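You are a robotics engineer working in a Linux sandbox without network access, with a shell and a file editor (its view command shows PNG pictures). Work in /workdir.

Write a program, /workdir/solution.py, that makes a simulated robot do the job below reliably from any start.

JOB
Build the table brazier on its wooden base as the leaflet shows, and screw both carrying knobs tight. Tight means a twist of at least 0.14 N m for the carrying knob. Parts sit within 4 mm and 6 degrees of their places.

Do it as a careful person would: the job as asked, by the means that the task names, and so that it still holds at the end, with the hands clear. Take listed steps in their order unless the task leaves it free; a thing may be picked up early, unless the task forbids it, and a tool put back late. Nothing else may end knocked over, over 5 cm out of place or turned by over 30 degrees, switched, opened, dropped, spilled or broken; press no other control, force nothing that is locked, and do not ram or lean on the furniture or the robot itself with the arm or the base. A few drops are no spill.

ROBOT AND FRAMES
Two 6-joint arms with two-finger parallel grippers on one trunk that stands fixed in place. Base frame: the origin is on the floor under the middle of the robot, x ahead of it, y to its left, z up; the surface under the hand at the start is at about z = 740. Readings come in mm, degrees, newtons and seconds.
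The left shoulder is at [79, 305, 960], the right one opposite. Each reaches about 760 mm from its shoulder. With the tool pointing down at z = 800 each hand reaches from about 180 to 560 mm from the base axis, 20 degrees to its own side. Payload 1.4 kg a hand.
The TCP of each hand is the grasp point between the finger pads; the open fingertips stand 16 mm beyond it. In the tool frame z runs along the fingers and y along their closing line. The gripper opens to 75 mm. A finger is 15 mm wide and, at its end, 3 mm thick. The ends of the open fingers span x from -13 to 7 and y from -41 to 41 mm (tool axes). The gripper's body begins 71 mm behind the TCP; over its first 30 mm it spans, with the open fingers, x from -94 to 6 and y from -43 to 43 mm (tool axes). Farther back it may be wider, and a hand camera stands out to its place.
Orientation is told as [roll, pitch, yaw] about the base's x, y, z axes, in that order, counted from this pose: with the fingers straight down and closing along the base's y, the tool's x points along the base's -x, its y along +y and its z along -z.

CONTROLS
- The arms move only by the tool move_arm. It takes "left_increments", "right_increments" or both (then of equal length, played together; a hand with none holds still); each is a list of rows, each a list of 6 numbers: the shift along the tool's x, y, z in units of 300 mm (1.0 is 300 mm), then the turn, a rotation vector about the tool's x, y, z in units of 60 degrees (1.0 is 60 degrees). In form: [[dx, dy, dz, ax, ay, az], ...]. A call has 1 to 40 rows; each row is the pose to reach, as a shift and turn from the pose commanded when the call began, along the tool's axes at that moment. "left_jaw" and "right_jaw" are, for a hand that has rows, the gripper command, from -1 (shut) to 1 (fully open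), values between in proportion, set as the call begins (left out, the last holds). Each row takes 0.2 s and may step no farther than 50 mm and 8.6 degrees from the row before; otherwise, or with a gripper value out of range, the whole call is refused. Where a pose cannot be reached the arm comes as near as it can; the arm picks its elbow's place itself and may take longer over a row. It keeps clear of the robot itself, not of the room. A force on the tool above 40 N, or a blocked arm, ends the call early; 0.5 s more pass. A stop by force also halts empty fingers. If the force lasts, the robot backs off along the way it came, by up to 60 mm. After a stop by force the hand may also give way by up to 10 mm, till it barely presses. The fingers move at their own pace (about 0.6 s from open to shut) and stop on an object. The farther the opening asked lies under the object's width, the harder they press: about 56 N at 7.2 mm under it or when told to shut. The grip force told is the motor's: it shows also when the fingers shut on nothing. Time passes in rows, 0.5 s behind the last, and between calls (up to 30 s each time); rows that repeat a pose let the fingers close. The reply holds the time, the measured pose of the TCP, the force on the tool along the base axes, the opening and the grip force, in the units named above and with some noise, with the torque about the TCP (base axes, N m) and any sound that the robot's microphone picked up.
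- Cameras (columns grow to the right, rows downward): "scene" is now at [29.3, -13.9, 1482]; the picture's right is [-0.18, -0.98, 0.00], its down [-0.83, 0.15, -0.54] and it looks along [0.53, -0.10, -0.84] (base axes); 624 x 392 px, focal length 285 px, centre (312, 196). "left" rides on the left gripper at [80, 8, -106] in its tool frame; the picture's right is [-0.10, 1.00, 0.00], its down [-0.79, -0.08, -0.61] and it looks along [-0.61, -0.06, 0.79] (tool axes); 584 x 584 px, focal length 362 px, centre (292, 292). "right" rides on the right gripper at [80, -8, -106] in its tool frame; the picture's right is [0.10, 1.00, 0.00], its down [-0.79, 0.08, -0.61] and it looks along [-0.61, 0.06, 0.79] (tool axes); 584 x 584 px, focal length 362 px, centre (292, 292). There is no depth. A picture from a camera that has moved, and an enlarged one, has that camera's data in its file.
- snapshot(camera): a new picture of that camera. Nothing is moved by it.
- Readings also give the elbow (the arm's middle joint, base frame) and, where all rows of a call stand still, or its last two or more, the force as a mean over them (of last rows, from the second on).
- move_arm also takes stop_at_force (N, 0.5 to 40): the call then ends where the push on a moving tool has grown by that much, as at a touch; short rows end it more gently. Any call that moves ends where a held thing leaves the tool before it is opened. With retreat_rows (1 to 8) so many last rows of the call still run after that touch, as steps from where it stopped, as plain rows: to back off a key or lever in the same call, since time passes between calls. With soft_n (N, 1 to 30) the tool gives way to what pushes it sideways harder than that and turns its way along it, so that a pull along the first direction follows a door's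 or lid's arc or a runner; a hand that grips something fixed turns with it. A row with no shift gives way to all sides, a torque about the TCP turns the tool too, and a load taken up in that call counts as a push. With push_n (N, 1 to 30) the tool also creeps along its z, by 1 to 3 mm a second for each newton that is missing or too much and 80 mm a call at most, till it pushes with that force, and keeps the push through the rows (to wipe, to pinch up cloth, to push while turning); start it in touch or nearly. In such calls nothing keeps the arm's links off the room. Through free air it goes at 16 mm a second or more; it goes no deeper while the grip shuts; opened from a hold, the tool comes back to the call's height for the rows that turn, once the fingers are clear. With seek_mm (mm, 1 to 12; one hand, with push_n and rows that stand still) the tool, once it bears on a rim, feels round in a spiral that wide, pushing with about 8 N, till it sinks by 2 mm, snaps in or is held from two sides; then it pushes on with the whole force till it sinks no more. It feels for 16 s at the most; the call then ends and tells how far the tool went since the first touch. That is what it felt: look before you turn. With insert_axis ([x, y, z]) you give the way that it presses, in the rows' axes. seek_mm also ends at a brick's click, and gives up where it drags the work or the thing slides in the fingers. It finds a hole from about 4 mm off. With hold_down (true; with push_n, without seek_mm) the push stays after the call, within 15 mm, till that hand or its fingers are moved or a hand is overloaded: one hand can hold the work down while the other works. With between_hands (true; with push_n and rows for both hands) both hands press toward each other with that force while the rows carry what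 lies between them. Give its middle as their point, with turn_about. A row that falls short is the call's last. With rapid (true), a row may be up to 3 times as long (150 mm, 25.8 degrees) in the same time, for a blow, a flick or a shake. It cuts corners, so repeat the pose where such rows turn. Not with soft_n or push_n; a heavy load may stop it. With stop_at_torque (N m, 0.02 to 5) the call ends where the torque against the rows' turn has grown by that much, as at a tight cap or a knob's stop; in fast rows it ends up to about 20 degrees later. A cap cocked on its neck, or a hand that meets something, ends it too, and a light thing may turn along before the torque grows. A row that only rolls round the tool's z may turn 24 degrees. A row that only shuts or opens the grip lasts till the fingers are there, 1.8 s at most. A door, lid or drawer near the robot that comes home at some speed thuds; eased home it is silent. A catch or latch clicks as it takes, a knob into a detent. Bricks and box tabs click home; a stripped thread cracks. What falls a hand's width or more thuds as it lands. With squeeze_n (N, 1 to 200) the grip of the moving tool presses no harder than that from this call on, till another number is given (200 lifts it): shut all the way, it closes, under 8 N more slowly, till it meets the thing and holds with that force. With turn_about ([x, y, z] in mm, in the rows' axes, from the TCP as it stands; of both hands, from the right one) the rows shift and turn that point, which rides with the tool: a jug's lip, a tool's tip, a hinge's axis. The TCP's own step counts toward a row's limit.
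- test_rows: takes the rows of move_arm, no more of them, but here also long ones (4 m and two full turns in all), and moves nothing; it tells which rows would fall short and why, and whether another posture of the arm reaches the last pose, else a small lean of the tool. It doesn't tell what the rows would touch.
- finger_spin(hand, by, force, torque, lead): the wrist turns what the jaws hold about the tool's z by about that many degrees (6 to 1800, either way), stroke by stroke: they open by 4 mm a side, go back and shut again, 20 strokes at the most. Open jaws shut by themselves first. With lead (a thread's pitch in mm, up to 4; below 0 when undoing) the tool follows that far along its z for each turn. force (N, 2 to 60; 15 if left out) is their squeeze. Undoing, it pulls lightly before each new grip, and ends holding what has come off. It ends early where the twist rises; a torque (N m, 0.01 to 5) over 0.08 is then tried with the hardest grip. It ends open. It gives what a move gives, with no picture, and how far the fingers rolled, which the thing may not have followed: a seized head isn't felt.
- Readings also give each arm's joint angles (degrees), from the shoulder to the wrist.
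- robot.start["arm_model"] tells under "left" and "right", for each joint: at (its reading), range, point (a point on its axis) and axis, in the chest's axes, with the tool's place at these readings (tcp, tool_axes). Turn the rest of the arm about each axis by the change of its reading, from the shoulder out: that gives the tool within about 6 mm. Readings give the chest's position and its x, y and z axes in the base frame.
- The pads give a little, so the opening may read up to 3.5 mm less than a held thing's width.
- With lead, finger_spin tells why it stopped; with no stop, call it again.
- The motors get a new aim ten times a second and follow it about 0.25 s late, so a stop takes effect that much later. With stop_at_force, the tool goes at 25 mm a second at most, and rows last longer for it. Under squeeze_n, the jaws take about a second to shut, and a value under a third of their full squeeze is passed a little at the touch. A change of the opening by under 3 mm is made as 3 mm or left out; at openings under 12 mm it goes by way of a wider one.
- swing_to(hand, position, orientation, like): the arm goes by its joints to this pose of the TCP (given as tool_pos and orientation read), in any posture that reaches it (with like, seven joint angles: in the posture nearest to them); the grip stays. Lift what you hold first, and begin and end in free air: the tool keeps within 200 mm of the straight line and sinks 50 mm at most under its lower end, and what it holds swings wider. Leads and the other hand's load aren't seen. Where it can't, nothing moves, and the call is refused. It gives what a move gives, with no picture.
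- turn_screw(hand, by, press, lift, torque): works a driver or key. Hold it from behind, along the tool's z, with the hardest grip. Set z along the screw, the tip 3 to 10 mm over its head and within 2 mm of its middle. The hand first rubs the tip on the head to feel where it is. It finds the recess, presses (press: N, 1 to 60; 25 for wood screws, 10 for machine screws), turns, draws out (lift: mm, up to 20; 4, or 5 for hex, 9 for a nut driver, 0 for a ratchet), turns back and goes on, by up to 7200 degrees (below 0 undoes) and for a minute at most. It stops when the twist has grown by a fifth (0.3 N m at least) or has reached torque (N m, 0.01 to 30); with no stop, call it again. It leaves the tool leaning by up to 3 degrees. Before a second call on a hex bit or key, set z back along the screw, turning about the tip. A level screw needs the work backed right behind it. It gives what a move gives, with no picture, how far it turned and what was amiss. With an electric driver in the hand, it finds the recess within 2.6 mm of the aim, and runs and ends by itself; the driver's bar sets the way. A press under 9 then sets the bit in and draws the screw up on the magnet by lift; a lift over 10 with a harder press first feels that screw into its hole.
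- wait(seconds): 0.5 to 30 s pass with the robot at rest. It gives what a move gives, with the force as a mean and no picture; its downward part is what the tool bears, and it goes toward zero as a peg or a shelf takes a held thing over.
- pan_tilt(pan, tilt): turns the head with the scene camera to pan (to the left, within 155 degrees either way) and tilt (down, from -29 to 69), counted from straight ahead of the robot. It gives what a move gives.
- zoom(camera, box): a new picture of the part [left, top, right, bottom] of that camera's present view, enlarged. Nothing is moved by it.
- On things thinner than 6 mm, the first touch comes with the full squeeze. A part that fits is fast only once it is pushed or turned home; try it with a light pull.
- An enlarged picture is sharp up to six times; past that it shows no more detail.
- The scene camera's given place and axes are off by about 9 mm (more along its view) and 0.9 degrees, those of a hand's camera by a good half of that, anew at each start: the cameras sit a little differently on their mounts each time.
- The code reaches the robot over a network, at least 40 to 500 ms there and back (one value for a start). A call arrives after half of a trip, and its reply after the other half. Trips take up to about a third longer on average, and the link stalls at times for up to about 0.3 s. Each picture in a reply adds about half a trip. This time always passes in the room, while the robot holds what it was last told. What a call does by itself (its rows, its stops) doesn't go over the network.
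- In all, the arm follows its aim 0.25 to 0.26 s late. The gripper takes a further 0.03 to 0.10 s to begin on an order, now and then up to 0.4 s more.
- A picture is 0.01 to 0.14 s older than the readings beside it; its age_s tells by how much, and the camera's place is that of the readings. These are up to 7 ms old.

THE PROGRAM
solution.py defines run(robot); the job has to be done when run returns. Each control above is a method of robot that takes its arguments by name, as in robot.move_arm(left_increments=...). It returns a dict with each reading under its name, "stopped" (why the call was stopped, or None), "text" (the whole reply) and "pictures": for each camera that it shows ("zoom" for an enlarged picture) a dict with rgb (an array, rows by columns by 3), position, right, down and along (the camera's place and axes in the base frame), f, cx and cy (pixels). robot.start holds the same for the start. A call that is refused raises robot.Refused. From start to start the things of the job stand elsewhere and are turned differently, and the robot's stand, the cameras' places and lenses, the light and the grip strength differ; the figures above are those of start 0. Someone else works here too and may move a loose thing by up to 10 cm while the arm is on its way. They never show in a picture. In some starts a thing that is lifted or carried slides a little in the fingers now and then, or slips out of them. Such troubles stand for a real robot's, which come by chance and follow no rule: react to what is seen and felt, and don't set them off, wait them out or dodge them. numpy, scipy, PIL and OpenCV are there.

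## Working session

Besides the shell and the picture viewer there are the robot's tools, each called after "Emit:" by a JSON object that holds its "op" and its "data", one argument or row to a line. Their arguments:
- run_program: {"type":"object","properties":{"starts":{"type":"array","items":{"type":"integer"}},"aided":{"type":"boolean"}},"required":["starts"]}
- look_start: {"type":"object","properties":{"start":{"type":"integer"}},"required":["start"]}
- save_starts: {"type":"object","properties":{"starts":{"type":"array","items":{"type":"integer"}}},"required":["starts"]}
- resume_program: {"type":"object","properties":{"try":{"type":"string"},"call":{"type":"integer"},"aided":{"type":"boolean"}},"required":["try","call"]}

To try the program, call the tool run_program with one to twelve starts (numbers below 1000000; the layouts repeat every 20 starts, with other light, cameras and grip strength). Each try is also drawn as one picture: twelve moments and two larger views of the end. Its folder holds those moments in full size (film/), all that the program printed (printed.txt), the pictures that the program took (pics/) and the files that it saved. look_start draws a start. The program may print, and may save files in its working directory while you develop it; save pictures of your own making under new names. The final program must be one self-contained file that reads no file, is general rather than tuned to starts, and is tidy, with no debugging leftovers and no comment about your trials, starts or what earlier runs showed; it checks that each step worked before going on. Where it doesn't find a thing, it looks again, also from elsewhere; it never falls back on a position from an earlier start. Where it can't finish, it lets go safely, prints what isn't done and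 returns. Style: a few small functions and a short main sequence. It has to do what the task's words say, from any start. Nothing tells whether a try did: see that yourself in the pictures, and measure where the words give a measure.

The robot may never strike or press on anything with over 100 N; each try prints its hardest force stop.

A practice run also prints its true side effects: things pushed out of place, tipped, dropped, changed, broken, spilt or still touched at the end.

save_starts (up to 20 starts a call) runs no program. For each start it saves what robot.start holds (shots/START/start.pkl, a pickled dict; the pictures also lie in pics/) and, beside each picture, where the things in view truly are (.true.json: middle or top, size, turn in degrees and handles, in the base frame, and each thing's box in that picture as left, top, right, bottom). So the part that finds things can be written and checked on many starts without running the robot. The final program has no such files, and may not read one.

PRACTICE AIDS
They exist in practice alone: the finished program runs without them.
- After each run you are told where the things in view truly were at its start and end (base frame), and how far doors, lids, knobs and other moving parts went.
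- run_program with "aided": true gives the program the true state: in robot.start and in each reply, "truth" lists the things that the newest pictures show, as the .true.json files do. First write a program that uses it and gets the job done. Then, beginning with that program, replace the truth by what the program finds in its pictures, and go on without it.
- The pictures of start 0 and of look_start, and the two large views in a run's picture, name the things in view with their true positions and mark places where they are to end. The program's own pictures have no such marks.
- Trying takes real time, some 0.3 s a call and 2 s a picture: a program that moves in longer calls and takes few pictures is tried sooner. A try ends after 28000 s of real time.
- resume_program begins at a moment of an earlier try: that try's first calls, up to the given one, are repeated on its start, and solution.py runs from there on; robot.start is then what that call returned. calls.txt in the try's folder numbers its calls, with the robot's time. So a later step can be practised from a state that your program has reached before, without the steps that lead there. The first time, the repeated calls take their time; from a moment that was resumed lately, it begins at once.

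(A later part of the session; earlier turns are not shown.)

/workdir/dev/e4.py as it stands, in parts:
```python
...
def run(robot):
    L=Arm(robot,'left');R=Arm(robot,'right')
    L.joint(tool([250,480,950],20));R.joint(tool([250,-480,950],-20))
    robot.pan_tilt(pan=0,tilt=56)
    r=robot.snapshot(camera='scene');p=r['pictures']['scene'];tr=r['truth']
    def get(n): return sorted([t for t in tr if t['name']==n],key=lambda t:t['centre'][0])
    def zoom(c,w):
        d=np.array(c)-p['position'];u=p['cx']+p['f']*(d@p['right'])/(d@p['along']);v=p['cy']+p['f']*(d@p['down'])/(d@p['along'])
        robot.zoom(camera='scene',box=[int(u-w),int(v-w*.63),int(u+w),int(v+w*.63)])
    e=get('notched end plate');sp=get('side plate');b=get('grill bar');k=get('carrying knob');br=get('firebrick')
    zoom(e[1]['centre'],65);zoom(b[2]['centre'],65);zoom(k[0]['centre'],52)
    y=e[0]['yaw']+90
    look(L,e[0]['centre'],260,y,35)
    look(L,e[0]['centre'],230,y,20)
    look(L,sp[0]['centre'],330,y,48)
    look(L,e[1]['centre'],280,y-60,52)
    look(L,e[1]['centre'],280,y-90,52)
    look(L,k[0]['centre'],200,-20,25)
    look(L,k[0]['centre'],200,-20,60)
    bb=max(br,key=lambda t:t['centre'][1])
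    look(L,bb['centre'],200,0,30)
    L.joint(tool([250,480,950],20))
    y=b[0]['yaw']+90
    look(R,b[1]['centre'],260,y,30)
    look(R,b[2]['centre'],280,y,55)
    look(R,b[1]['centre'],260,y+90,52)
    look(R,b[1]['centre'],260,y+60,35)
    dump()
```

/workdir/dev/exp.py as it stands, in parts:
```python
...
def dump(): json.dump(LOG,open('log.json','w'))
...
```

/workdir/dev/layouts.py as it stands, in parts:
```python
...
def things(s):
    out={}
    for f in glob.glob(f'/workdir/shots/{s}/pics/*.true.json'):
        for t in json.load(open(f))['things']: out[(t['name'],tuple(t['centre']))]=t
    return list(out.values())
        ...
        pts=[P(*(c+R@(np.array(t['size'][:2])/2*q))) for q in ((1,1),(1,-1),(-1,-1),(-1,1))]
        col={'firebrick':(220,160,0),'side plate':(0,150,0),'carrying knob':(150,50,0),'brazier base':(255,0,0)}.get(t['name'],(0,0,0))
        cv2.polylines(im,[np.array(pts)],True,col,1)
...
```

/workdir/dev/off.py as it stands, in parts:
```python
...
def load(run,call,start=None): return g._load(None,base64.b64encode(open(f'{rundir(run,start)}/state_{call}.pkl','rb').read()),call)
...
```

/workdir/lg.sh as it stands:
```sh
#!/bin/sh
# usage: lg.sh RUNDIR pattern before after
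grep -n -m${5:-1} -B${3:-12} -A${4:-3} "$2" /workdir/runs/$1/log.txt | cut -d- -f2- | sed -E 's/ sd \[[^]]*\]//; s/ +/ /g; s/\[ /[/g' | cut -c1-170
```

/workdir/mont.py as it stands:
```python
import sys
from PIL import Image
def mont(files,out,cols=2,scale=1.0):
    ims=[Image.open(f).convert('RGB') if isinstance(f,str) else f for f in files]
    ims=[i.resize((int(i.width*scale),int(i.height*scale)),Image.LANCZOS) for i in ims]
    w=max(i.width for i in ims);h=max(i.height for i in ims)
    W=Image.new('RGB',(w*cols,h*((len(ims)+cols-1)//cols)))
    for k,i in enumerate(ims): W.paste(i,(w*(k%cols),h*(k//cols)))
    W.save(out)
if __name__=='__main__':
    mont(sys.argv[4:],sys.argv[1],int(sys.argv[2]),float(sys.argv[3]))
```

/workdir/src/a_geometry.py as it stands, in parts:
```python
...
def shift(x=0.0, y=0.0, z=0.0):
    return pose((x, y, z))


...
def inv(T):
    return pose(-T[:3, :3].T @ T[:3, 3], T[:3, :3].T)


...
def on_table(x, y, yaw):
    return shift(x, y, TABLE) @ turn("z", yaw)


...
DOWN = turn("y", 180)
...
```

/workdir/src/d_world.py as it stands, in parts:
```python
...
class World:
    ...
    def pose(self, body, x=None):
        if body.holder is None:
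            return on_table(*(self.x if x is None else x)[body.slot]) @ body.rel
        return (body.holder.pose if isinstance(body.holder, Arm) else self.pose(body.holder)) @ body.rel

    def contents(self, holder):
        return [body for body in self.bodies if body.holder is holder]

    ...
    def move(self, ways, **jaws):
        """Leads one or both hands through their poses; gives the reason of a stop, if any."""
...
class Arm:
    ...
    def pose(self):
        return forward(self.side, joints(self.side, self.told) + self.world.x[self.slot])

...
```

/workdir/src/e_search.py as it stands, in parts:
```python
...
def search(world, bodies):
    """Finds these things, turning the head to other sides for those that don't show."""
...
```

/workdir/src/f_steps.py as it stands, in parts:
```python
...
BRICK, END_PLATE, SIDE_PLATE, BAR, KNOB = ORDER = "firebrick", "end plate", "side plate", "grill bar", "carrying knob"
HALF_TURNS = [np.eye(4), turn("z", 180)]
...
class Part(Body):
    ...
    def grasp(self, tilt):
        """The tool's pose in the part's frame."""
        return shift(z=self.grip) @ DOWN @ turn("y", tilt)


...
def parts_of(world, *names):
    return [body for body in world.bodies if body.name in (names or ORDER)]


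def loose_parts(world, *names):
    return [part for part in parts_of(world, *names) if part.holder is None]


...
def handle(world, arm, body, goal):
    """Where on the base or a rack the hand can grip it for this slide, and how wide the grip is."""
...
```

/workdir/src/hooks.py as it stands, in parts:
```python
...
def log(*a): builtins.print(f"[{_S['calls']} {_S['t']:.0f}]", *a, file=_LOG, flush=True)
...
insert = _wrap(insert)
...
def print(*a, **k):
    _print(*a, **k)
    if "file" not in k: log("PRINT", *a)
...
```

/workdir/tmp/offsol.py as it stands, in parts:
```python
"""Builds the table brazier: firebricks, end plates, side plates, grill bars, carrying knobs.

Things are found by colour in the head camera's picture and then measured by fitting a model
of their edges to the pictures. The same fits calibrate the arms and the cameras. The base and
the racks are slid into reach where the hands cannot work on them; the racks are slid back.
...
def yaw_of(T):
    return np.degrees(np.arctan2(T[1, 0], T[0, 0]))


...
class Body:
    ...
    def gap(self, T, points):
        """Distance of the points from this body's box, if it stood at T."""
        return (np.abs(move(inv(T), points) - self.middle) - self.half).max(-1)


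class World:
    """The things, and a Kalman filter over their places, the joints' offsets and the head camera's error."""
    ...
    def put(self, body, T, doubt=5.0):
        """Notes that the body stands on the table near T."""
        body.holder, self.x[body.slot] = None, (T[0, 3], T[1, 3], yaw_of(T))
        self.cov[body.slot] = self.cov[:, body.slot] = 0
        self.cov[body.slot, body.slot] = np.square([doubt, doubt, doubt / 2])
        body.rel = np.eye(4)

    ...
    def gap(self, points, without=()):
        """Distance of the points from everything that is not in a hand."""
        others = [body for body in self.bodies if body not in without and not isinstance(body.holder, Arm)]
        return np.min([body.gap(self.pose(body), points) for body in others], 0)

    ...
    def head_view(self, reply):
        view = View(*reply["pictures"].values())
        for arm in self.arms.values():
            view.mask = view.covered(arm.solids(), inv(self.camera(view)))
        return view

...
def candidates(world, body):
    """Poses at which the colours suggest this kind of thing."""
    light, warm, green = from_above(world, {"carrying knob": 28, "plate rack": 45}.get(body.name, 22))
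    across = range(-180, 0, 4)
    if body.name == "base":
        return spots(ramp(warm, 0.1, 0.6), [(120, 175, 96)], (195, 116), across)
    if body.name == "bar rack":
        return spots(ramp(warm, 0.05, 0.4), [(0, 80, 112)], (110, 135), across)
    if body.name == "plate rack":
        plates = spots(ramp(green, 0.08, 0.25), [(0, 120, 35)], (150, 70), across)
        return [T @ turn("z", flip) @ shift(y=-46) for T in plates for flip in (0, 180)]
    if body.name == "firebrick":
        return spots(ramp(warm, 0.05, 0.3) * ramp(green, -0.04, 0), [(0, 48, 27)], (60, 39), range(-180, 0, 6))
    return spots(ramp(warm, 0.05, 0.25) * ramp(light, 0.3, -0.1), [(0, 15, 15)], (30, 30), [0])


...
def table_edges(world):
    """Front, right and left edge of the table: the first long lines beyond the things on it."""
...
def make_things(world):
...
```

```bash
cd /workdir; grep -m3 -A2 "find plate rack" runs/019_start42/log.txt | grep "\->"; cat > tmp/q.py <<'EOF'
import sys; sys.path.insert(0,'/workdir/dev')
from off import *
w=load(19,145,42)
pl=parts_of(w,END_PLATE)[0]
print(w.pose(pl)[:3,3], w.table)
top=move(w.pose(pl),[(x,0,84) for x in (-86,-60,0,60,86)])
T=shift(z=8)@on_table(346,270,15)@shift(z=36)@DOWN@shift(-5.7,-1.2,-2.9)
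print(move(inv(T),top))
w=load(19,243,42)
a=w.arms[1]; print(move(inv(a.pose),move(w.pose(parts_of(w,END_PLATE)[0]),[(x,0,84) for x in (-86,-60,0,60,86)])))
b=[p for p in loose_parts(w,BRICK)][0]
for S in HALF_TURNS: print(move(inv(w.pose(b)@S@b.grasp(-8)@shift(-2.7,-2.1,-1.8)),move(w.pose(parts_of(w,END_PLATE)[0]),[(x,0,84) for x in (-86,-60,0,60,86)])))
EOF
python tmp/q.py; sed -n 128,146p runs/019_start42/calls.txt; ls runs/019_start42/film
```

```text
[426.7 401.3 750. ] (np.float64(241.0), np.float64(-630.0), np.float64(678.0))
[[-143.2  184.7  -47.1]
 [-132.   161.3  -47.1]
 [-106.2  107.1  -47.1]
 [ -80.5   52.9  -47.1]
 [ -69.3   29.4  -47.1]]
[[-169.3   87.4  -47.6]
 [-156.3   64.9  -48.6]
 [-126.3   13.   -51. ]
 [ -96.3  -38.9  -53.5]
 [ -83.3  -61.4  -54.5]]
[[157.  -78.5 -90.6]
 [143.7 -56.2 -88.7]
 [113.1  -4.8 -84.4]
 [ 82.5  46.6 -80.1]
 [ 69.3  68.9 -78.2]]
[[-171.1   82.7  -44.5]
 [-157.8   60.4  -46.3]
 [-127.2    9.   -50.6]
 [ -96.6  -42.4  -54.9]
 [ -83.3  -64.7  -56.8]]
128 277.8 s move_arm
129 278.9 s move_arm
130 282.6 s move_arm
131 283.0 s snapshot
132 284.9 s move_arm
133 286.1 s move_arm
134 287.1 s move_arm
135 288.3 s move_arm
136 289.4 s move_arm
137 290.6 s move_arm
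138 291.6 s move_arm
139 292.7 s move_arm
140 293.8 s move_arm
141 295.7 s move_arm
142 297.4 s move_arm
143 299.3 s move_arm
144 301.4 s move_arm
145 301.7 s snapshot
146 303.7 s wait
00_0s.png
01_46s.png
02_110s.png
03_170s.png
04_255s.png
05_378s.png
06_557s.png
07_731s.png
08_904s.png
09_1059s.png
10_1304s.png
11_1536s.png
```

```bash
cd /workdir; for s in 45 46 50; do ./lg.sh 019_start$s "] bring_rack" 2 14; done; ls runs/019_start45/state* | tr '\n' ' '
```

```text
[335 633] CHECKPOINT end plate 335
[335 633] mount end plate
222:[335 633] bring_rack left plate rack
[335 633] slide plate rack [520. 327. 740. -56.] 
[338 642] fit 90 n=50 share 0.60 w 716 d [-0.7 -0.2 0.8 0.4 0.1 0. ] 0.7s
[339 645] settle 1 err [-0.9 1. -2. 0. -0.3 -0.1] bias [0. 0. 0. 0. 0. 0.] q [13. 56. 49. 67. -2. -10.]
[348 655] settle 9 err [-4.2 -0.5 -8.1 0. 0.4 0.1] bias [20. 0.6 20. -0.5 5. 0.3] q [13. 58. 51. 63. -2. -10.]
[357 670] fit 91 n=50 share 0.56 w 776 d [0.1 2. -1.9 0.1 -0. 0.2] 0.6s
[357 670] -> slide [524. 324. 740. -55.]
[357 670] pick left end plate 0 [0. 0. 0. 0.]
[360 681] fit 92 n=50 share 0.55 w 1493 d [0.5 0.7 0.2 -0. 0.2 -0.2] 0.8s
[360 681] fit 93 n=11 share 0.69 w 198 d [0.2 -0.8 0. -3.8 0. 0. ] 0.3s
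[362 684] fit 94 n=50 share 0.59 w 1365 d [-2.2 1. 0.4 -0.1 0.3 0.3] 0.8s
[362 684] fit 95 n=11 share 0.73 w 158 d [0. -0. 0. -0. -0. 0.] 0.3s
[364 688] settle 1 err [0.4 0.1 -1.5 -0.2 -0. 0.1] bias [0. 0. 0. 0. 0. 0.] q [-1. 56. 38. 92. 2. 56.]
[366 691] settle 2 err [0.5 0.2 -0.5 -0. -0. 0. ] bias [-0.2 -0.3 2.2 0.2 0.2 -0. ] q [-1. 57. 41. 87. 2. 56.]
[370 697] settle 3 err [0.2 0.1 1.1 0.4 0.3 -0.1] bias [-0.6 -0.9 -12.5 -0.7 -0.4 -0. ] q [-1. 56. 37. 93. 3. 56.]
[291 586] CHECKPOINT end plate 291
[291 586] mount end plate
199:[291 586] bring_rack left plate rack
[291 586] slide plate rack [515. 361. 740. -53.] 
[294 596] fit 82 n=50 share 0.62 w 691 d [-1.7 -0.3 0.2 0.2 0.2 -0.2] 0.6s
[295 599] settle 1 err [-0.4 -0.5 -1.8 -0.2 -0.1 -0.1] bias [0. 0. 0. 0. 0. 0.] q [10. 62. 38. 73. -4. -17.]
[304 609] settle 9 err [-4.2 -0.7 -7.6 0.2 -0.2 -0. ] bias [20. 3. 20. -0.9 5. 0.2] q [10. 64. 40. 69. -4. -17.]
[312 624] fit 83 n=50 share 0.60 w 755 d [-0.5 0.4 -2.4 -0. 0.3 -0.5] 0.6s
[312 624] -> slide [518. 361. 740. -54.]
[312 624] pick left end plate 0 [0. 0. 0. -0.]
[315 636] fit 84 n=50 share 0.59 w 1495 d [2. 1.9 0.2 0.1 0.2 -0.2] 0.7s
[315 636] fit 85 n=11 share 0.68 w 214 d [0.3 1. -0.1 -2.5 -0. -0. ] 0.3s
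[317 638] fit 86 n=50 share 0.64 w 1388 d [-2.7 1.2 0.1 0.1 0.4 0.3] 0.8s
[317 638] fit 87 n=11 share 0.59 w 195 d [-0. -0.6 0. -0.5 -0. 0. ] 0.3s
[322 647] settle 4 err [-0.6 0.9 -0.2 0.1 0.1 -0.2] bias [-0.9 1. 1.5 0.5 -0.2 -0.2] q [3. 54. 42. 89. 1. 56.]
[328 654] settle 6 err [-0.2 -0.2 0.7 0.1 -0. 0. ] bias [-0.8 0.4 -2. -0.2 -0.5 -0.2] q [3. 55. 45. 85. 1. 56.]
[331 659] settle 2 err [-2. -1. 2.8 0.4 -0.1 0.2] bias [-0.5 -0.1 -11.1 -0.6 -0.6 -0.2] q [3. 54. 41. 91. 1. 57.]
[419 706] CHECKPOINT side plate 419
[419 706] mount side plate
326:[419 706] bring_rack left plate rack
[419 706] slide plate rack [497. 373. 740. -92.] 
[422 714] fit 123 n=39 share 0.64 w 940 d [0. -0.5 -1.7 0.2 0.1 -0.2] 0.6s
[423 716] settle 1 err [-1.9 -0.2 -1.7 -0.3 -0.3 0.6] bias [0. 0. 0. 0. 0. 0.] q [18. 47. 66. 56. 2. 6.]
[428 721] settle 5 err [1.1 -0. 1.5 0.1 0.1 -0. ] bias [0.6 -0.5 -1.3 0.3 0. -0.4] q [18. 49. 68. 52. 2. 6.]
[435 730] fit 124 n=39 share 0.63 w 817 d [0.1 0.7 -1. 0.2 0.2 0.4] 0.6s
[435 730] -> slide [498. 374. 740. -91.]
[435 730] pick left side plate -16 [0. 0. 0. -0.]
[438 740] fit 125 n=39 share 0.55 w 1352 d [1.1 0.9 0. 0.2 0.4 -0. ] 0.7s
[438 740] fit 126 n=11 share 0.42 w 395 d [0.1 -0.1 0. -0.1 0. -0. ] 0.2s
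[440 742] fit 127 n=39 share 0.55 w 1284 d [-1.2 0.8 -0.4 0.4 0.4 0.1] 0.7s
[440 742] fit 128 n=11 share 0.44 w 397 d [-0. -0.1 -0. -0.2 -0. 0. ] 0.2s
[443 747] settle 2 err [0.2 0.9 -0.7 -0.3 0.2 0. ] bias [-0.5 -1. 1.6 0.2 -0.1 -0.4] q [10. 51. 51. 80. 16. 98.]
[447 751] settle 4 err [-0.8 -0.4 1.2 0.1 -0.1 0. ] bias [-1.7 -2. 2. 0.4 -0.3 -0.2] q [10. 52. 54. 76. 16. 98.]
[452 757] settle 4 err [-0.3 0.3 -1.2 -0.2 0.1 -0.1] bias [-4.8 4.3 -14.4 -1.6 0.1 0.2] q [10. 50. 50. 82. 16. 98.]
runs/019_start45/state_1077.pkl runs/019_start45/state_1091.pkl runs/019_start45/state_140.pkl runs/019_start45/state_194.pkl runs/019_start45/state_222.pkl runs/019_start45/state_253.pkl runs/019_start45/state_289.pkl runs/019_start45/state_335.pkl runs/019_start45/state_386.pkl runs/019_start45/state_427.pkl runs/019_start45/state_464.pkl runs/019_start45/state_47.pkl runs/019_start45/state_499.pkl runs/019_start45/state_528.pkl runs/019_start45/state_560.pkl runs/019_start45/state_595.pkl runs/019_start45/state_624.pkl runs/019_start45/state_668.pkl runs/019_start45/state_704.pkl runs/019_start45/state_846.pkl runs/019_start45/state_880.pkl 
```

```bash
cd /workdir; cat > tmp/q.py <<'EOF'
import sys; sys.path.insert(0,'/workdir/dev')
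from off import *
for s,c,goal,errs in ((45,335,(520,327,-56),[(0,-4.2,-.5,-8.1)]),(46,291,(515,361,-53),[(0,-4.2,-.7,-7.6)]),(50,419,(497,373,-92),[(0,1,0,1.5)]),(47,324,(516,300,-66),[(25,-31,-9.7,-2.6),(0,-49.9,-9.3,-15.9)])):
    w=load(19,c,s); rack=w.bodies[1]; a=w.arms[1]
    g,wd=handle(w,a,rack,on_table(*goal)); print(s,g[:3,3],np.degrees(np.arccos(-g[2,2])))
    pl=w.contents(rack)[0]
    for h,*e in errs:
        T=shift(z=h)@w.pose(rack)@g@shift(*e)
        print(move(inv(T),move(w.pose(pl),[(g[0,3]+x,0,2*pl.half[2]) for x in (-30,30)])).round(), 'tip in rack',move(inv(w.pose(rack))@T,[(0,0,16)]))
EOF
python tmp/q.py; python mont.py tmp/m.png 2 1.0 runs/019_start45/f090.jpg runs/019_start42/f048.jpg
```

```text
45 [-48. -77.  32.] 10.000000000000012
[[-60.  31. -44.]
 [-60. -30. -44.]] tip in rack [[-47.5 -71.5  24.9]]
46 [-48. -77.  32.] 10.000000000000012
[[-60.  31. -44.]
 [-60. -29. -44.]] tip in rack [[-47.3 -71.4  24.5]]
50 [-48. -77.  32.] 10.000000000000012
[[-106.   30.  -24.]
 [-106.  -30.  -24.]] tip in rack [[-48.  -74.9  14.6]]
47 [ 48. -77.  32.] 34.000000000000014
[[  4.  40. -24.]
 [  4. -20. -24.]] tip in rack [[ 57.7 -43.8  63.2]]
[[  9.  39. -31.]
 [  9. -21. -31.]] tip in rack [[ 57.3 -35.6  59.8]]
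```

View /workdir/tmp/m.png

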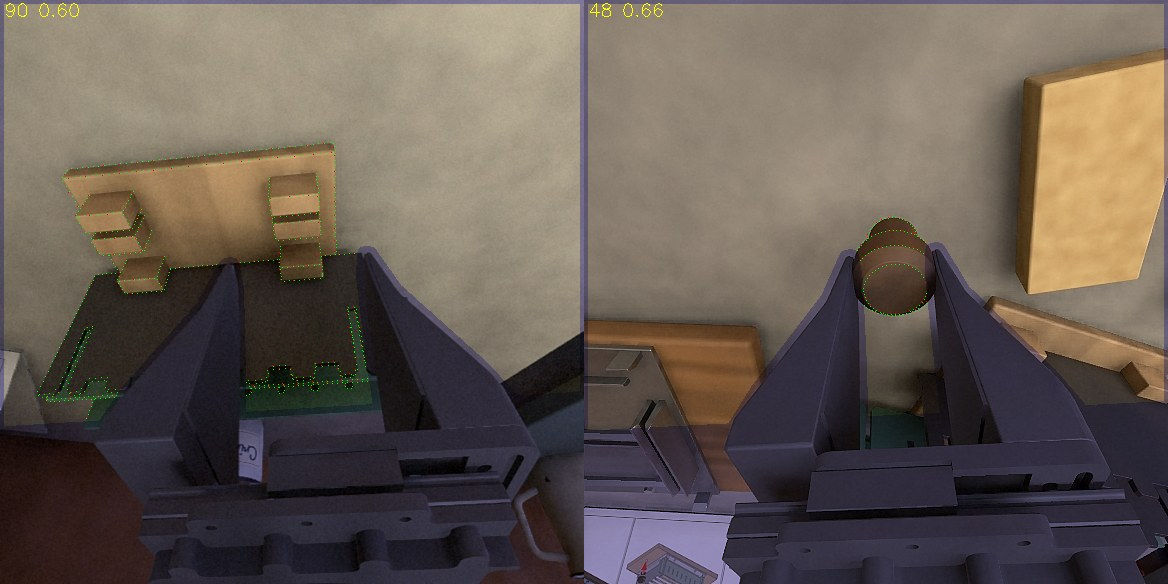

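```bash
cd /workdir; ./lg.sh 019_start41 "TROUBLE in" 16 3; grep -h -A4 "] set_down" runs/019_start*/log.txt | grep -E "fit .* n=2 " | awk '{print $7,$10,$11,$12,$13,$14}' | tr '\n' ';' | cut -c1-2500
```

```text
[62 138] fit 29 n=1 share 0.75 w 83 d [-0.4 0. 1.2 -0. -1.3 0.2] 0.3s
[63 140] settle 1 err [-0.3 -0.7 -2.2 -0.1 -0. 0.2] bias [-2.1 -0.4 -3.9 0. -0. 0.2] q [6. 28. 105. 46. 2. 5.]
[68 146] fit 30 n=1 share 0.72 w 221 d [-0.8 -0.2 -1.6 0.1 0.3 -0.1] 0.3s
[68 146] pick left carrying knob 0 [0. 0. 0. -0.]
[71 153] fit 31 n=2 share 0.68 w 213 d [-5.9 2.7 -1. 0.1 -0.2 0.1] 0.3s
[73 155] fit 32 n=2 share 0.66 w 228 d [0.2 0.4 -0.9 0.1 -0.1 -0. ] 0.3s
[76 160] settle 2 err [0. -0.5 -0.1 0.2 -0. 0. ] bias [0.3 0.7 1.9 -0.1 0. -0. ] q [-11. 37. 84. 58. 2. -12.]
[77 161] settle 1 err [-0.1 -1.2 -0.1 0.2 -0. 0. ] bias [0.3 0.7 1.9 -0.1 0. -0. ] q [-11. 40. 85. 53. 2. -12.]
[80 166] settle 2 err [1.3 0.4 2.4 0. 0.3 -0. ] bias [-1.4 0.7 -2.4 -0.1 -0.2 -0. ] q [-11. 36. 84. 58. 2. -12.]
[80 166] -> pick 30.2 [0.3 0. -35.5 0. 0. 0. ]
[80 166] set_down left [264. 423. 740. 0.]
[82 171] fit 33 n=2 share 0.65 w 92 d [0.2 0.1 -0.4 -0. -0.2 -0. ] 0.3s
[84 174] settle 2 err [0.4 -0.6 -0.4 0.2 0.2 0.1] bias [-0.1 0.1 0.2 0.3 0. -0.1] q [26. 19. 118. 42. 2. 26.]
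[89 180] fit 34 n=2 share 0.65 w 226 d [-0.2 -0.6 0.6 0.3 0.1 0.1] 0.4s
[89 180] pick right carrying knob 0 [0. 0. 0. 0.]
[93 194] fit 35 n=2 share 0.32 w 240 d [41. 10.9 1.6 0.2 -0.2 0. ] 0.3s
77:[93 194] TROUBLE in pick the carrying knob is not where it was expected
[93 194] PRINT Setback: the carrying knob is not where it was expected
[93 194] CHECKPOINT recover 93
[93 194] recover 
0.65 d [ 0.2 0.1 -0.4;0.65 d [-0.2 -0.6 0.6 0.3;0.66 d [ 0.5 0.2 -1.4;0.02 d [-1.3 1.2 -0. 0.;0.68 d [ 0.9 0. -1.6;0.66 d [ 0.2 -0.4 1.4;0.68 d [ 0.6 -0.1 -0.9;0.66 d [-0.2 0.5 0.5 0.;0.65 d [-0.2 -0.1 -1.5 -0.;0.62 d [-0.6 -0.2 0.4 -0.2;0.67 d [ 0.5 0. -1.;0.66 d [ 0.3 -0.2 0.1;0.66 d [ 0.5 -0. -0.9;0.63 d [-0.3 -0.2 0.1 -0.;0.67 d [-0. 0. -0.9 0.;0.67 d [-0.2 -0.3 0.9 0.1;0.66 d [ 0.3 0.1 -1.;0.66 d [-0.3 -0.1 0.4 0.2;0.63 d [-0.5 -0.1 -1.3 0.1;0.42 d [-0.1 0. 0.7 0.;0.65 d [-0.3 -0.1 -1.7 0.2;0.65 d [ 0.3 0.5 0.5;0.67 d [ 0.5 -0. -0.7;0.65 d [ 0.6 0. 0.4;0.67 d [-0. 0. -1.3 0.;0.65 d [-0.4 0. 0.4 0.2;0.69 d [-0. -0.1 -1.4 -0.;0.66 d [-0.4 -0.1 -0.3 -0.1;0.63 d [-0.2 0. -1. 0.;0.65 d [ 0.4 -0.1 0.2;
```

```bash
cd /workdir; ./lg.sh 019_start51 "TROUBLE in" 12 1;  ./lg.sh 019_start48 "TROUBLE in" 6 1; python - <<'EOF'
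import pickle
s=pickle.load(open('/workdir/shots/11/start.pkl','rb'))
for j in s['arm_model']['left']['joints'] if 'joints' in s['arm_model']['left'] else s['arm_model']['left']: print(j)
EOF
./lg.sh 019_start46 "insert left \[ *0. *-74" 0 60 | grep -E "lower|insert|mount"
```

```text
[319 585] fit 84 n=61 share 0.68 w 1511 d [-3.3 2.8 -0.1 0. 0.8 -0.2] 0.8s
[319 585] fit 85 n=11 share 0.72 w 215 d [0. -0.2 0. -0.2 -0. -0. ] 0.2s
[321 587] fit 86 n=61 share 0.68 w 1372 d [-2. 0.2 -0.6 0.1 0.8 0.1] 0.8s
[321 587] fit 87 n=11 share 0.70 w 208 d [-0.1 0.1 0. 0. -0. 0. ] 0.3s
[323 592] settle 1 err [-0.9 0.4 -1.8 -0.3 -0.3 0. ] bias [0. 0. 0. 0. 0. 0.] q [-14. 33. 83. 65. -14. 76.]
[325 594] settle 2 err [-0.3 -0.8 1. 0.1 0. 0.1] bias [0.1 0.1 1.7 0.3 0.2 0. ] q [-14. 35. 85. 61. -14. 76.]
[330 600] settle 4 err [-0.4 -0.3 -0.7 0.1 -0.5 -0.1] bias [6. 4.4 -12.5 -1.4 0.9 -0.4] q [-14. 32. 82. 66. -14. 76.]
[330 600] -> pick 2.9 [21.1 0. -72. 0. -16. 0. ]
[330 600] insert left [106. 0. 24. -90.]
[332 606] fit 88 n=11 share 0.71 w 90 d [0. -0. -0.4 0. -0.2 0. ] 0.3s
[332 606] fit 89 n=22 share 0.60 w 1622 d [1.7 -2.6 4. 0.6 -0.6 -0.4] 0.6s
[333 609] TEXT left hand out of reach, approached as far as the arm can: row 7 (row 7: joint 6 at its end (1 is at the shoulder); short by 8.0 mm and 1.0 degrees)
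223:[333 609] TROUBLE in insert the left arm stopped: row 1 steps farther than a row can; nothing moved
[333 609] TROUBLE in mount the left arm stopped: row 1 steps farther than a row can; nothing moved
[424 739] settle 3 err [0.3 0.5 1.5 -0.1 -0.1 -0.1] bias [-0.4 -0.4 -1.3 0.3 -0.1 -0.1] q [16. 64. 28. 88. 8. -92.]
[426 742] settle 2 err [1.2 0.1 0.5 0.2 -0. -0.1] bias [-1.2 0.5 1.9 0. -0.1 -0. ] q [16. 65. 32. 83. 8. -92.]
[430 747] settle 3 err [-1.1 1.3 1.3 -0.5 -0.3 0. ] bias [2.8 -1.3 -14.5 1. 0.4 0. ] q [16. 64. 27. 89. 8. -93.]
[430 747] -> pick 2.8 [7.8 0. -54.7 0. -7.9 0. ]
[430 747] insert left [0. -74. 33. 0.]
[431 753] TEXT left hand out of reach, approached as far as the arm can: row 28 (row 28: joint 4 at its end (1 is at the shoulder); short by 5.0 mm and 3.0 degrees)
285:[431 753] TROUBLE in insert the left arm stopped: row 1 steps farther than a row can; nothing moved
[431 753] TROUBLE in mount the left arm stopped: row 1 steps farther than a row can; nothing moved
at
range
point
axis
slides
tcp
tool_axes
```

```bash
cd /workdir; python - <<'EOF'
import pickle
s=pickle.load(open('/workdir/shots/11/start.pkl','rb'))
m=s['arm_model']['left']; print(m['at'],m['range'],m['axis'])
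EOF
grep -n -E "lower|insert|-> mount" runs/019_start46/log.txt | sed -n '/-74/,+22p' | grep -E "\->|insert" | sed -E 's/ +/ /g' | cut -c1-130 | head -16; grep -h "\-> lower" runs/019_start*/log.txt | wc -l;  grep -h "] insert" runs/019_start*/log.txt | wc -l
```

```text
[-20.19, 6.24, 0.0, 102.75, 71.23, 90.96, -20.15] [[-148.0, 173.0], [-88.0, 118.0], [0.0, 0.0], [2.0, 175.0], [-88.0, 88.0], [2.0, 178.0], [-118.0, 118.0]] [[0.0, 0.0, -1.0], [-0.3451, 0.9386, 0.0], [0.0, 0.0, 0.0], [-0.3451, 0.9386, 0.0], [-0.3451, 0.9386, 0.0], [0.9386, 0.3451, -0.0038], [0.0094, -0.0144, 0.9999]]
267:[405 792] insert left [ 0. -74. 33. 0.]
275:[420 822] -> lower 33.5 [ 1.2 1.1 33.5 0.4 -0.2 0.6] aim [ 0. -74.]
281:[433 839] -> lower 35.4 [ 2.3 3.9 35.4 1.4 -0.8 -0.7] aim [ -2.6 -74. ]
287:[450 862] -> lower 31.5 [ 1.8 1.5 31.5 0.7 -0.4 0.1] aim [ 2.6 -74. ]
293:[463 878] -> lower 39.1 [ 2.8 1.3 39.1 0.3 -0.6 -0.2] aim [ -1.3 -71.7]
299:[475 893] -> lower 46.8 [ 2.3 4.4 46.8 0.6 -0.4 0.1] aim [ -1.3 -76.3]
305:[491 914] -> lower 34.4 [ 2.9 1. 34.4 0.6 -0.8 -0.2] aim [ 1.3 -71.7]
311:[505 932] -> lower 34.8 [ 1.2 4.9 34.8 0.9 -0.5 0. ] aim [ 1.3 -76.3]
317:[529 964] -> lower 2.1 [ 3.9 0.9 2.1 0.2 -0.7 -0.3] aim [ -3.9 -71.7]
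320:[534 971] -> mount [-0.1 -0.4 -0. -0.3 0. -0.1]
332:[547 1005] insert right [ 0. 58. 106. 180.]
340:[564 1035] -> lower 0.9 [ 0.1 -1. 0.9 0. 0.1 -0.1] aim [ 0. 57.5]
343:[569 1042] -> mount [ 0.1 -0.2 -0.1 -0. -0. -0.1]
355:[581 1069] insert right [ 0. 34. 106. 180.]
180
133
```

```bash
cd /workdir; cat > dev/stats.py <<'EOF'
import re,glob,sys,numpy as np
from collections import defaultdict
for d in sorted(f for r in sys.argv[1:] for f in glob.glob(f'/workdir/runs/{int(r):03d}_start*')):
    out=[];name=''
    for l in open(d+'/log.txt'):
        if m:=re.search(r'\] mount (.*)',l): name=''.join(w[0] for w in m.group(1).split())
        if '] insert' in l: out.append([name])
        if m:=re.search(r'-> lower (\S+)',l): out[-1].append(round(float(m.group(1))))
    print(d.split('/')[-1],' '.join(o[0]+':'+','.join(map(str,o[1:])) for o in out if len(o)!=2))
EOF
python dev/stats.py 19
```

```text
019_start40 
019_start41 
019_start42 f:6,17,2,6,3,2 f:5,4,2 sp:40,1 sp:37,41,1
019_start43 sp:35,37,3
019_start44 f:5,19,0 f:3,4,4,21,0 f:5,20,1 sp:42,42,3
019_start45 f:2,5,-1 ep:23,1
019_start46 f:4,2 ep:9,3 sp:34,35,32,39,47,34,35,2
019_start47 f:5,3,-2
019_start48 f:3,5,2 f:5,20,-1 sp:
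019_start49 f:5,21,-1 ep:8,6
019_start50 f:3,3,2 f:4,5,0 f: ck:14,14,14,14,7
019_start51 f:2,0 f:6,21,0 ep: ep: ep: ep: ep:
```

```bash
cd /workdir; cp -r src bak/src_019; grep -h "\-> table_edges" runs/0*_start*/log.txt | wc -l; for f in runs/01[0-9]_start*/log.txt; do echo -n "$(echo $f | sed -E 's/.*start([0-9]+).*/\1/'): "; grep -m1 "\-> table_edges" $f | sed 's/.*table_edges//' | tr -d '\n'; echo -n " "; done; echo; cat > tmp/q.py <<'EOF'
import sys,pickle; sys.path.insert(0,'/workdir/dev')
from off import *
from layouts import things
import offsol; offsol.SAVE=False
def truth(s):
    th=things(s); g=lambda n:[t for t in th if t['name']==n]
    uniq=lambda L:list({tuple(np.round(np.array(t['centre'][:2])/8)):t for t in L}.values())
    P=lambda t:(t['centre'][0],t['centre'][1],t['yaw'])
    fix=lambda y:(y%180)-180
    b=P(g('brazier base')[0]); out={'base':(b[0],b[1],fix(b[2]))}
    e=sorted(map(P,g('notched end plate')))[0]; T=on_table(e[0],e[1],fix(e[2]))@shift(y=69); out['plate rack']=(T[0,3],T[1,3],yaw_of(T))
    e=sorted(map(P,g('grill bar')))[0]; T=on_table(e[0],e[1],fix(e[2]))@shift(y=100); out['bar rack']=(T[0,3],T[1,3],yaw_of(T))
    out['bricks']=[P(t) for t in uniq(g('firebrick'))]; out['knobs']=[P(t) for t in uniq(g('carrying knob'))]
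    return out
class R:
    Refused=Exception
    def __init__(s,n): s.start=pickle.load(open(f'/workdir/shots/{n}/start.pkl','rb'))
L={}
for s in range(20):
    t=truth(s); w=World(R(s)); make_things(w)
    w.overview=w.head_view({'pictures':{'scene':w.robot.start['pictures']['scene']}})
    for b,k in zip(w.bodies,('base','plate rack','bar rack')): w.put(b,on_table(*t[k]))
    for b,p in zip(parts_of(w,BRICK),t['bricks']): w.put(b,on_table(*p))
    ks=list(t['knobs'])
    for b in parts_of(w,KNOB): w.put(b,on_table(*ks[0]))
    if len(ks)<2:
        for T in candidates(w,parts_of(w,KNOB)[0]):
            if w.gap(move(T,[(0,0,10)]))[0]>22 and 250<T[0,3]<480 and abs(T[1,3])<520: ks.append((T[0,3],T[1,3],0)); break
    t['knobs']=ks; t['table']=tuple(table_edges(w)); L[s]=t
    print(s,np.array(t['table']),len(t['bricks']),np.array(ks)[:,:2].tolist())
pickle.dump(L,open('/workdir/dev/layouts.pkl','wb'))
EOF
python tmp/q.py
```

```text
12
33:  33:  33:  33:  33:  33:  33:  33:  33:  40:  [ 295. -747.  525.] 41:  [ 199. -687.  621.] 42:  [ 241. -630.  678.] 43:  [ 202. -612.  702.] 44:  [ 283. -633.  510.] 45:  [ 253. -624.  681.] 46:  [ 250. -630.  681.] 47:  [ 250. -729.  582.] 48:  [ 190. -690.  618.] 49:  [ 247. -636.  672.] 50:  [ 196. -633.  675.] 51:  [ 232. -729.  582.] 
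0 [ 304. -690.  546.] 4 [[423.0, -143.0], [430.0, -225.0]]
1 [ 205. -747.  615.] 4 [[411.0, 224.0], [298.0, -66.0]]
2 [ 265. -747.  744.] 4 [[343.0, 90.0], [310.0, -261.0]]
3 [ 208. -642.  648.] 4 [[313.0, 39.0]]
4 [ 301. -600.  537.] 4 [[374.0, -112.0], [382.0, 144.0]]
5 [ 253. -747.  744.] 4 [[306.0, 133.0], [340.0, 36.0]]
6 [ 259. -618.  744.] 4 [[329.0, 138.0], [426.0, -198.0]]
7 [ 253. -708.  678.] 4 [[337.0, -117.0], [325.0, -321.0]]
8 [ 220. -747.  645.] 4 [[249.0, 27.0], [355.0, 39.0]]
9 [ 250. -747.  678.] 4 [[447.0, 259.0], [295.0, 105.0]]
10 [ 100. -618.  681.] 3 [[355.0, -140.0], [312.0, 139.0]]
11 [ 253. -741.  576.] 4 [[284.0, -57.0], [412.0, -171.0]]
12 [ 244. -525.  744.] 4 [[349.0, -47.0], [355.0, -111.0]]
13 [ 250. -747.  684.] 4 [[334.0, 275.0], [310.0, -12.0]]
14 [ 250. -747.  744.] 4 [[403.0, 367.0], [292.0, -162.0]]
15 [ 193. -720.  609.] 4 [[307.0, 30.0], [313.0, 147.0]]
16 [ 193. -747.  630.] 4 [[327.0, 3.0]]
17 [ 253. -747.  615.] 4 [[325.0, 172.0], [394.0, -9.0]]
18 [ 217. -747.  744.] 4 [[242.0, 217.0], [313.0, -162.0]]
19 [ 241. -747.  612.] 4 [[291.0, -66.0]]
```

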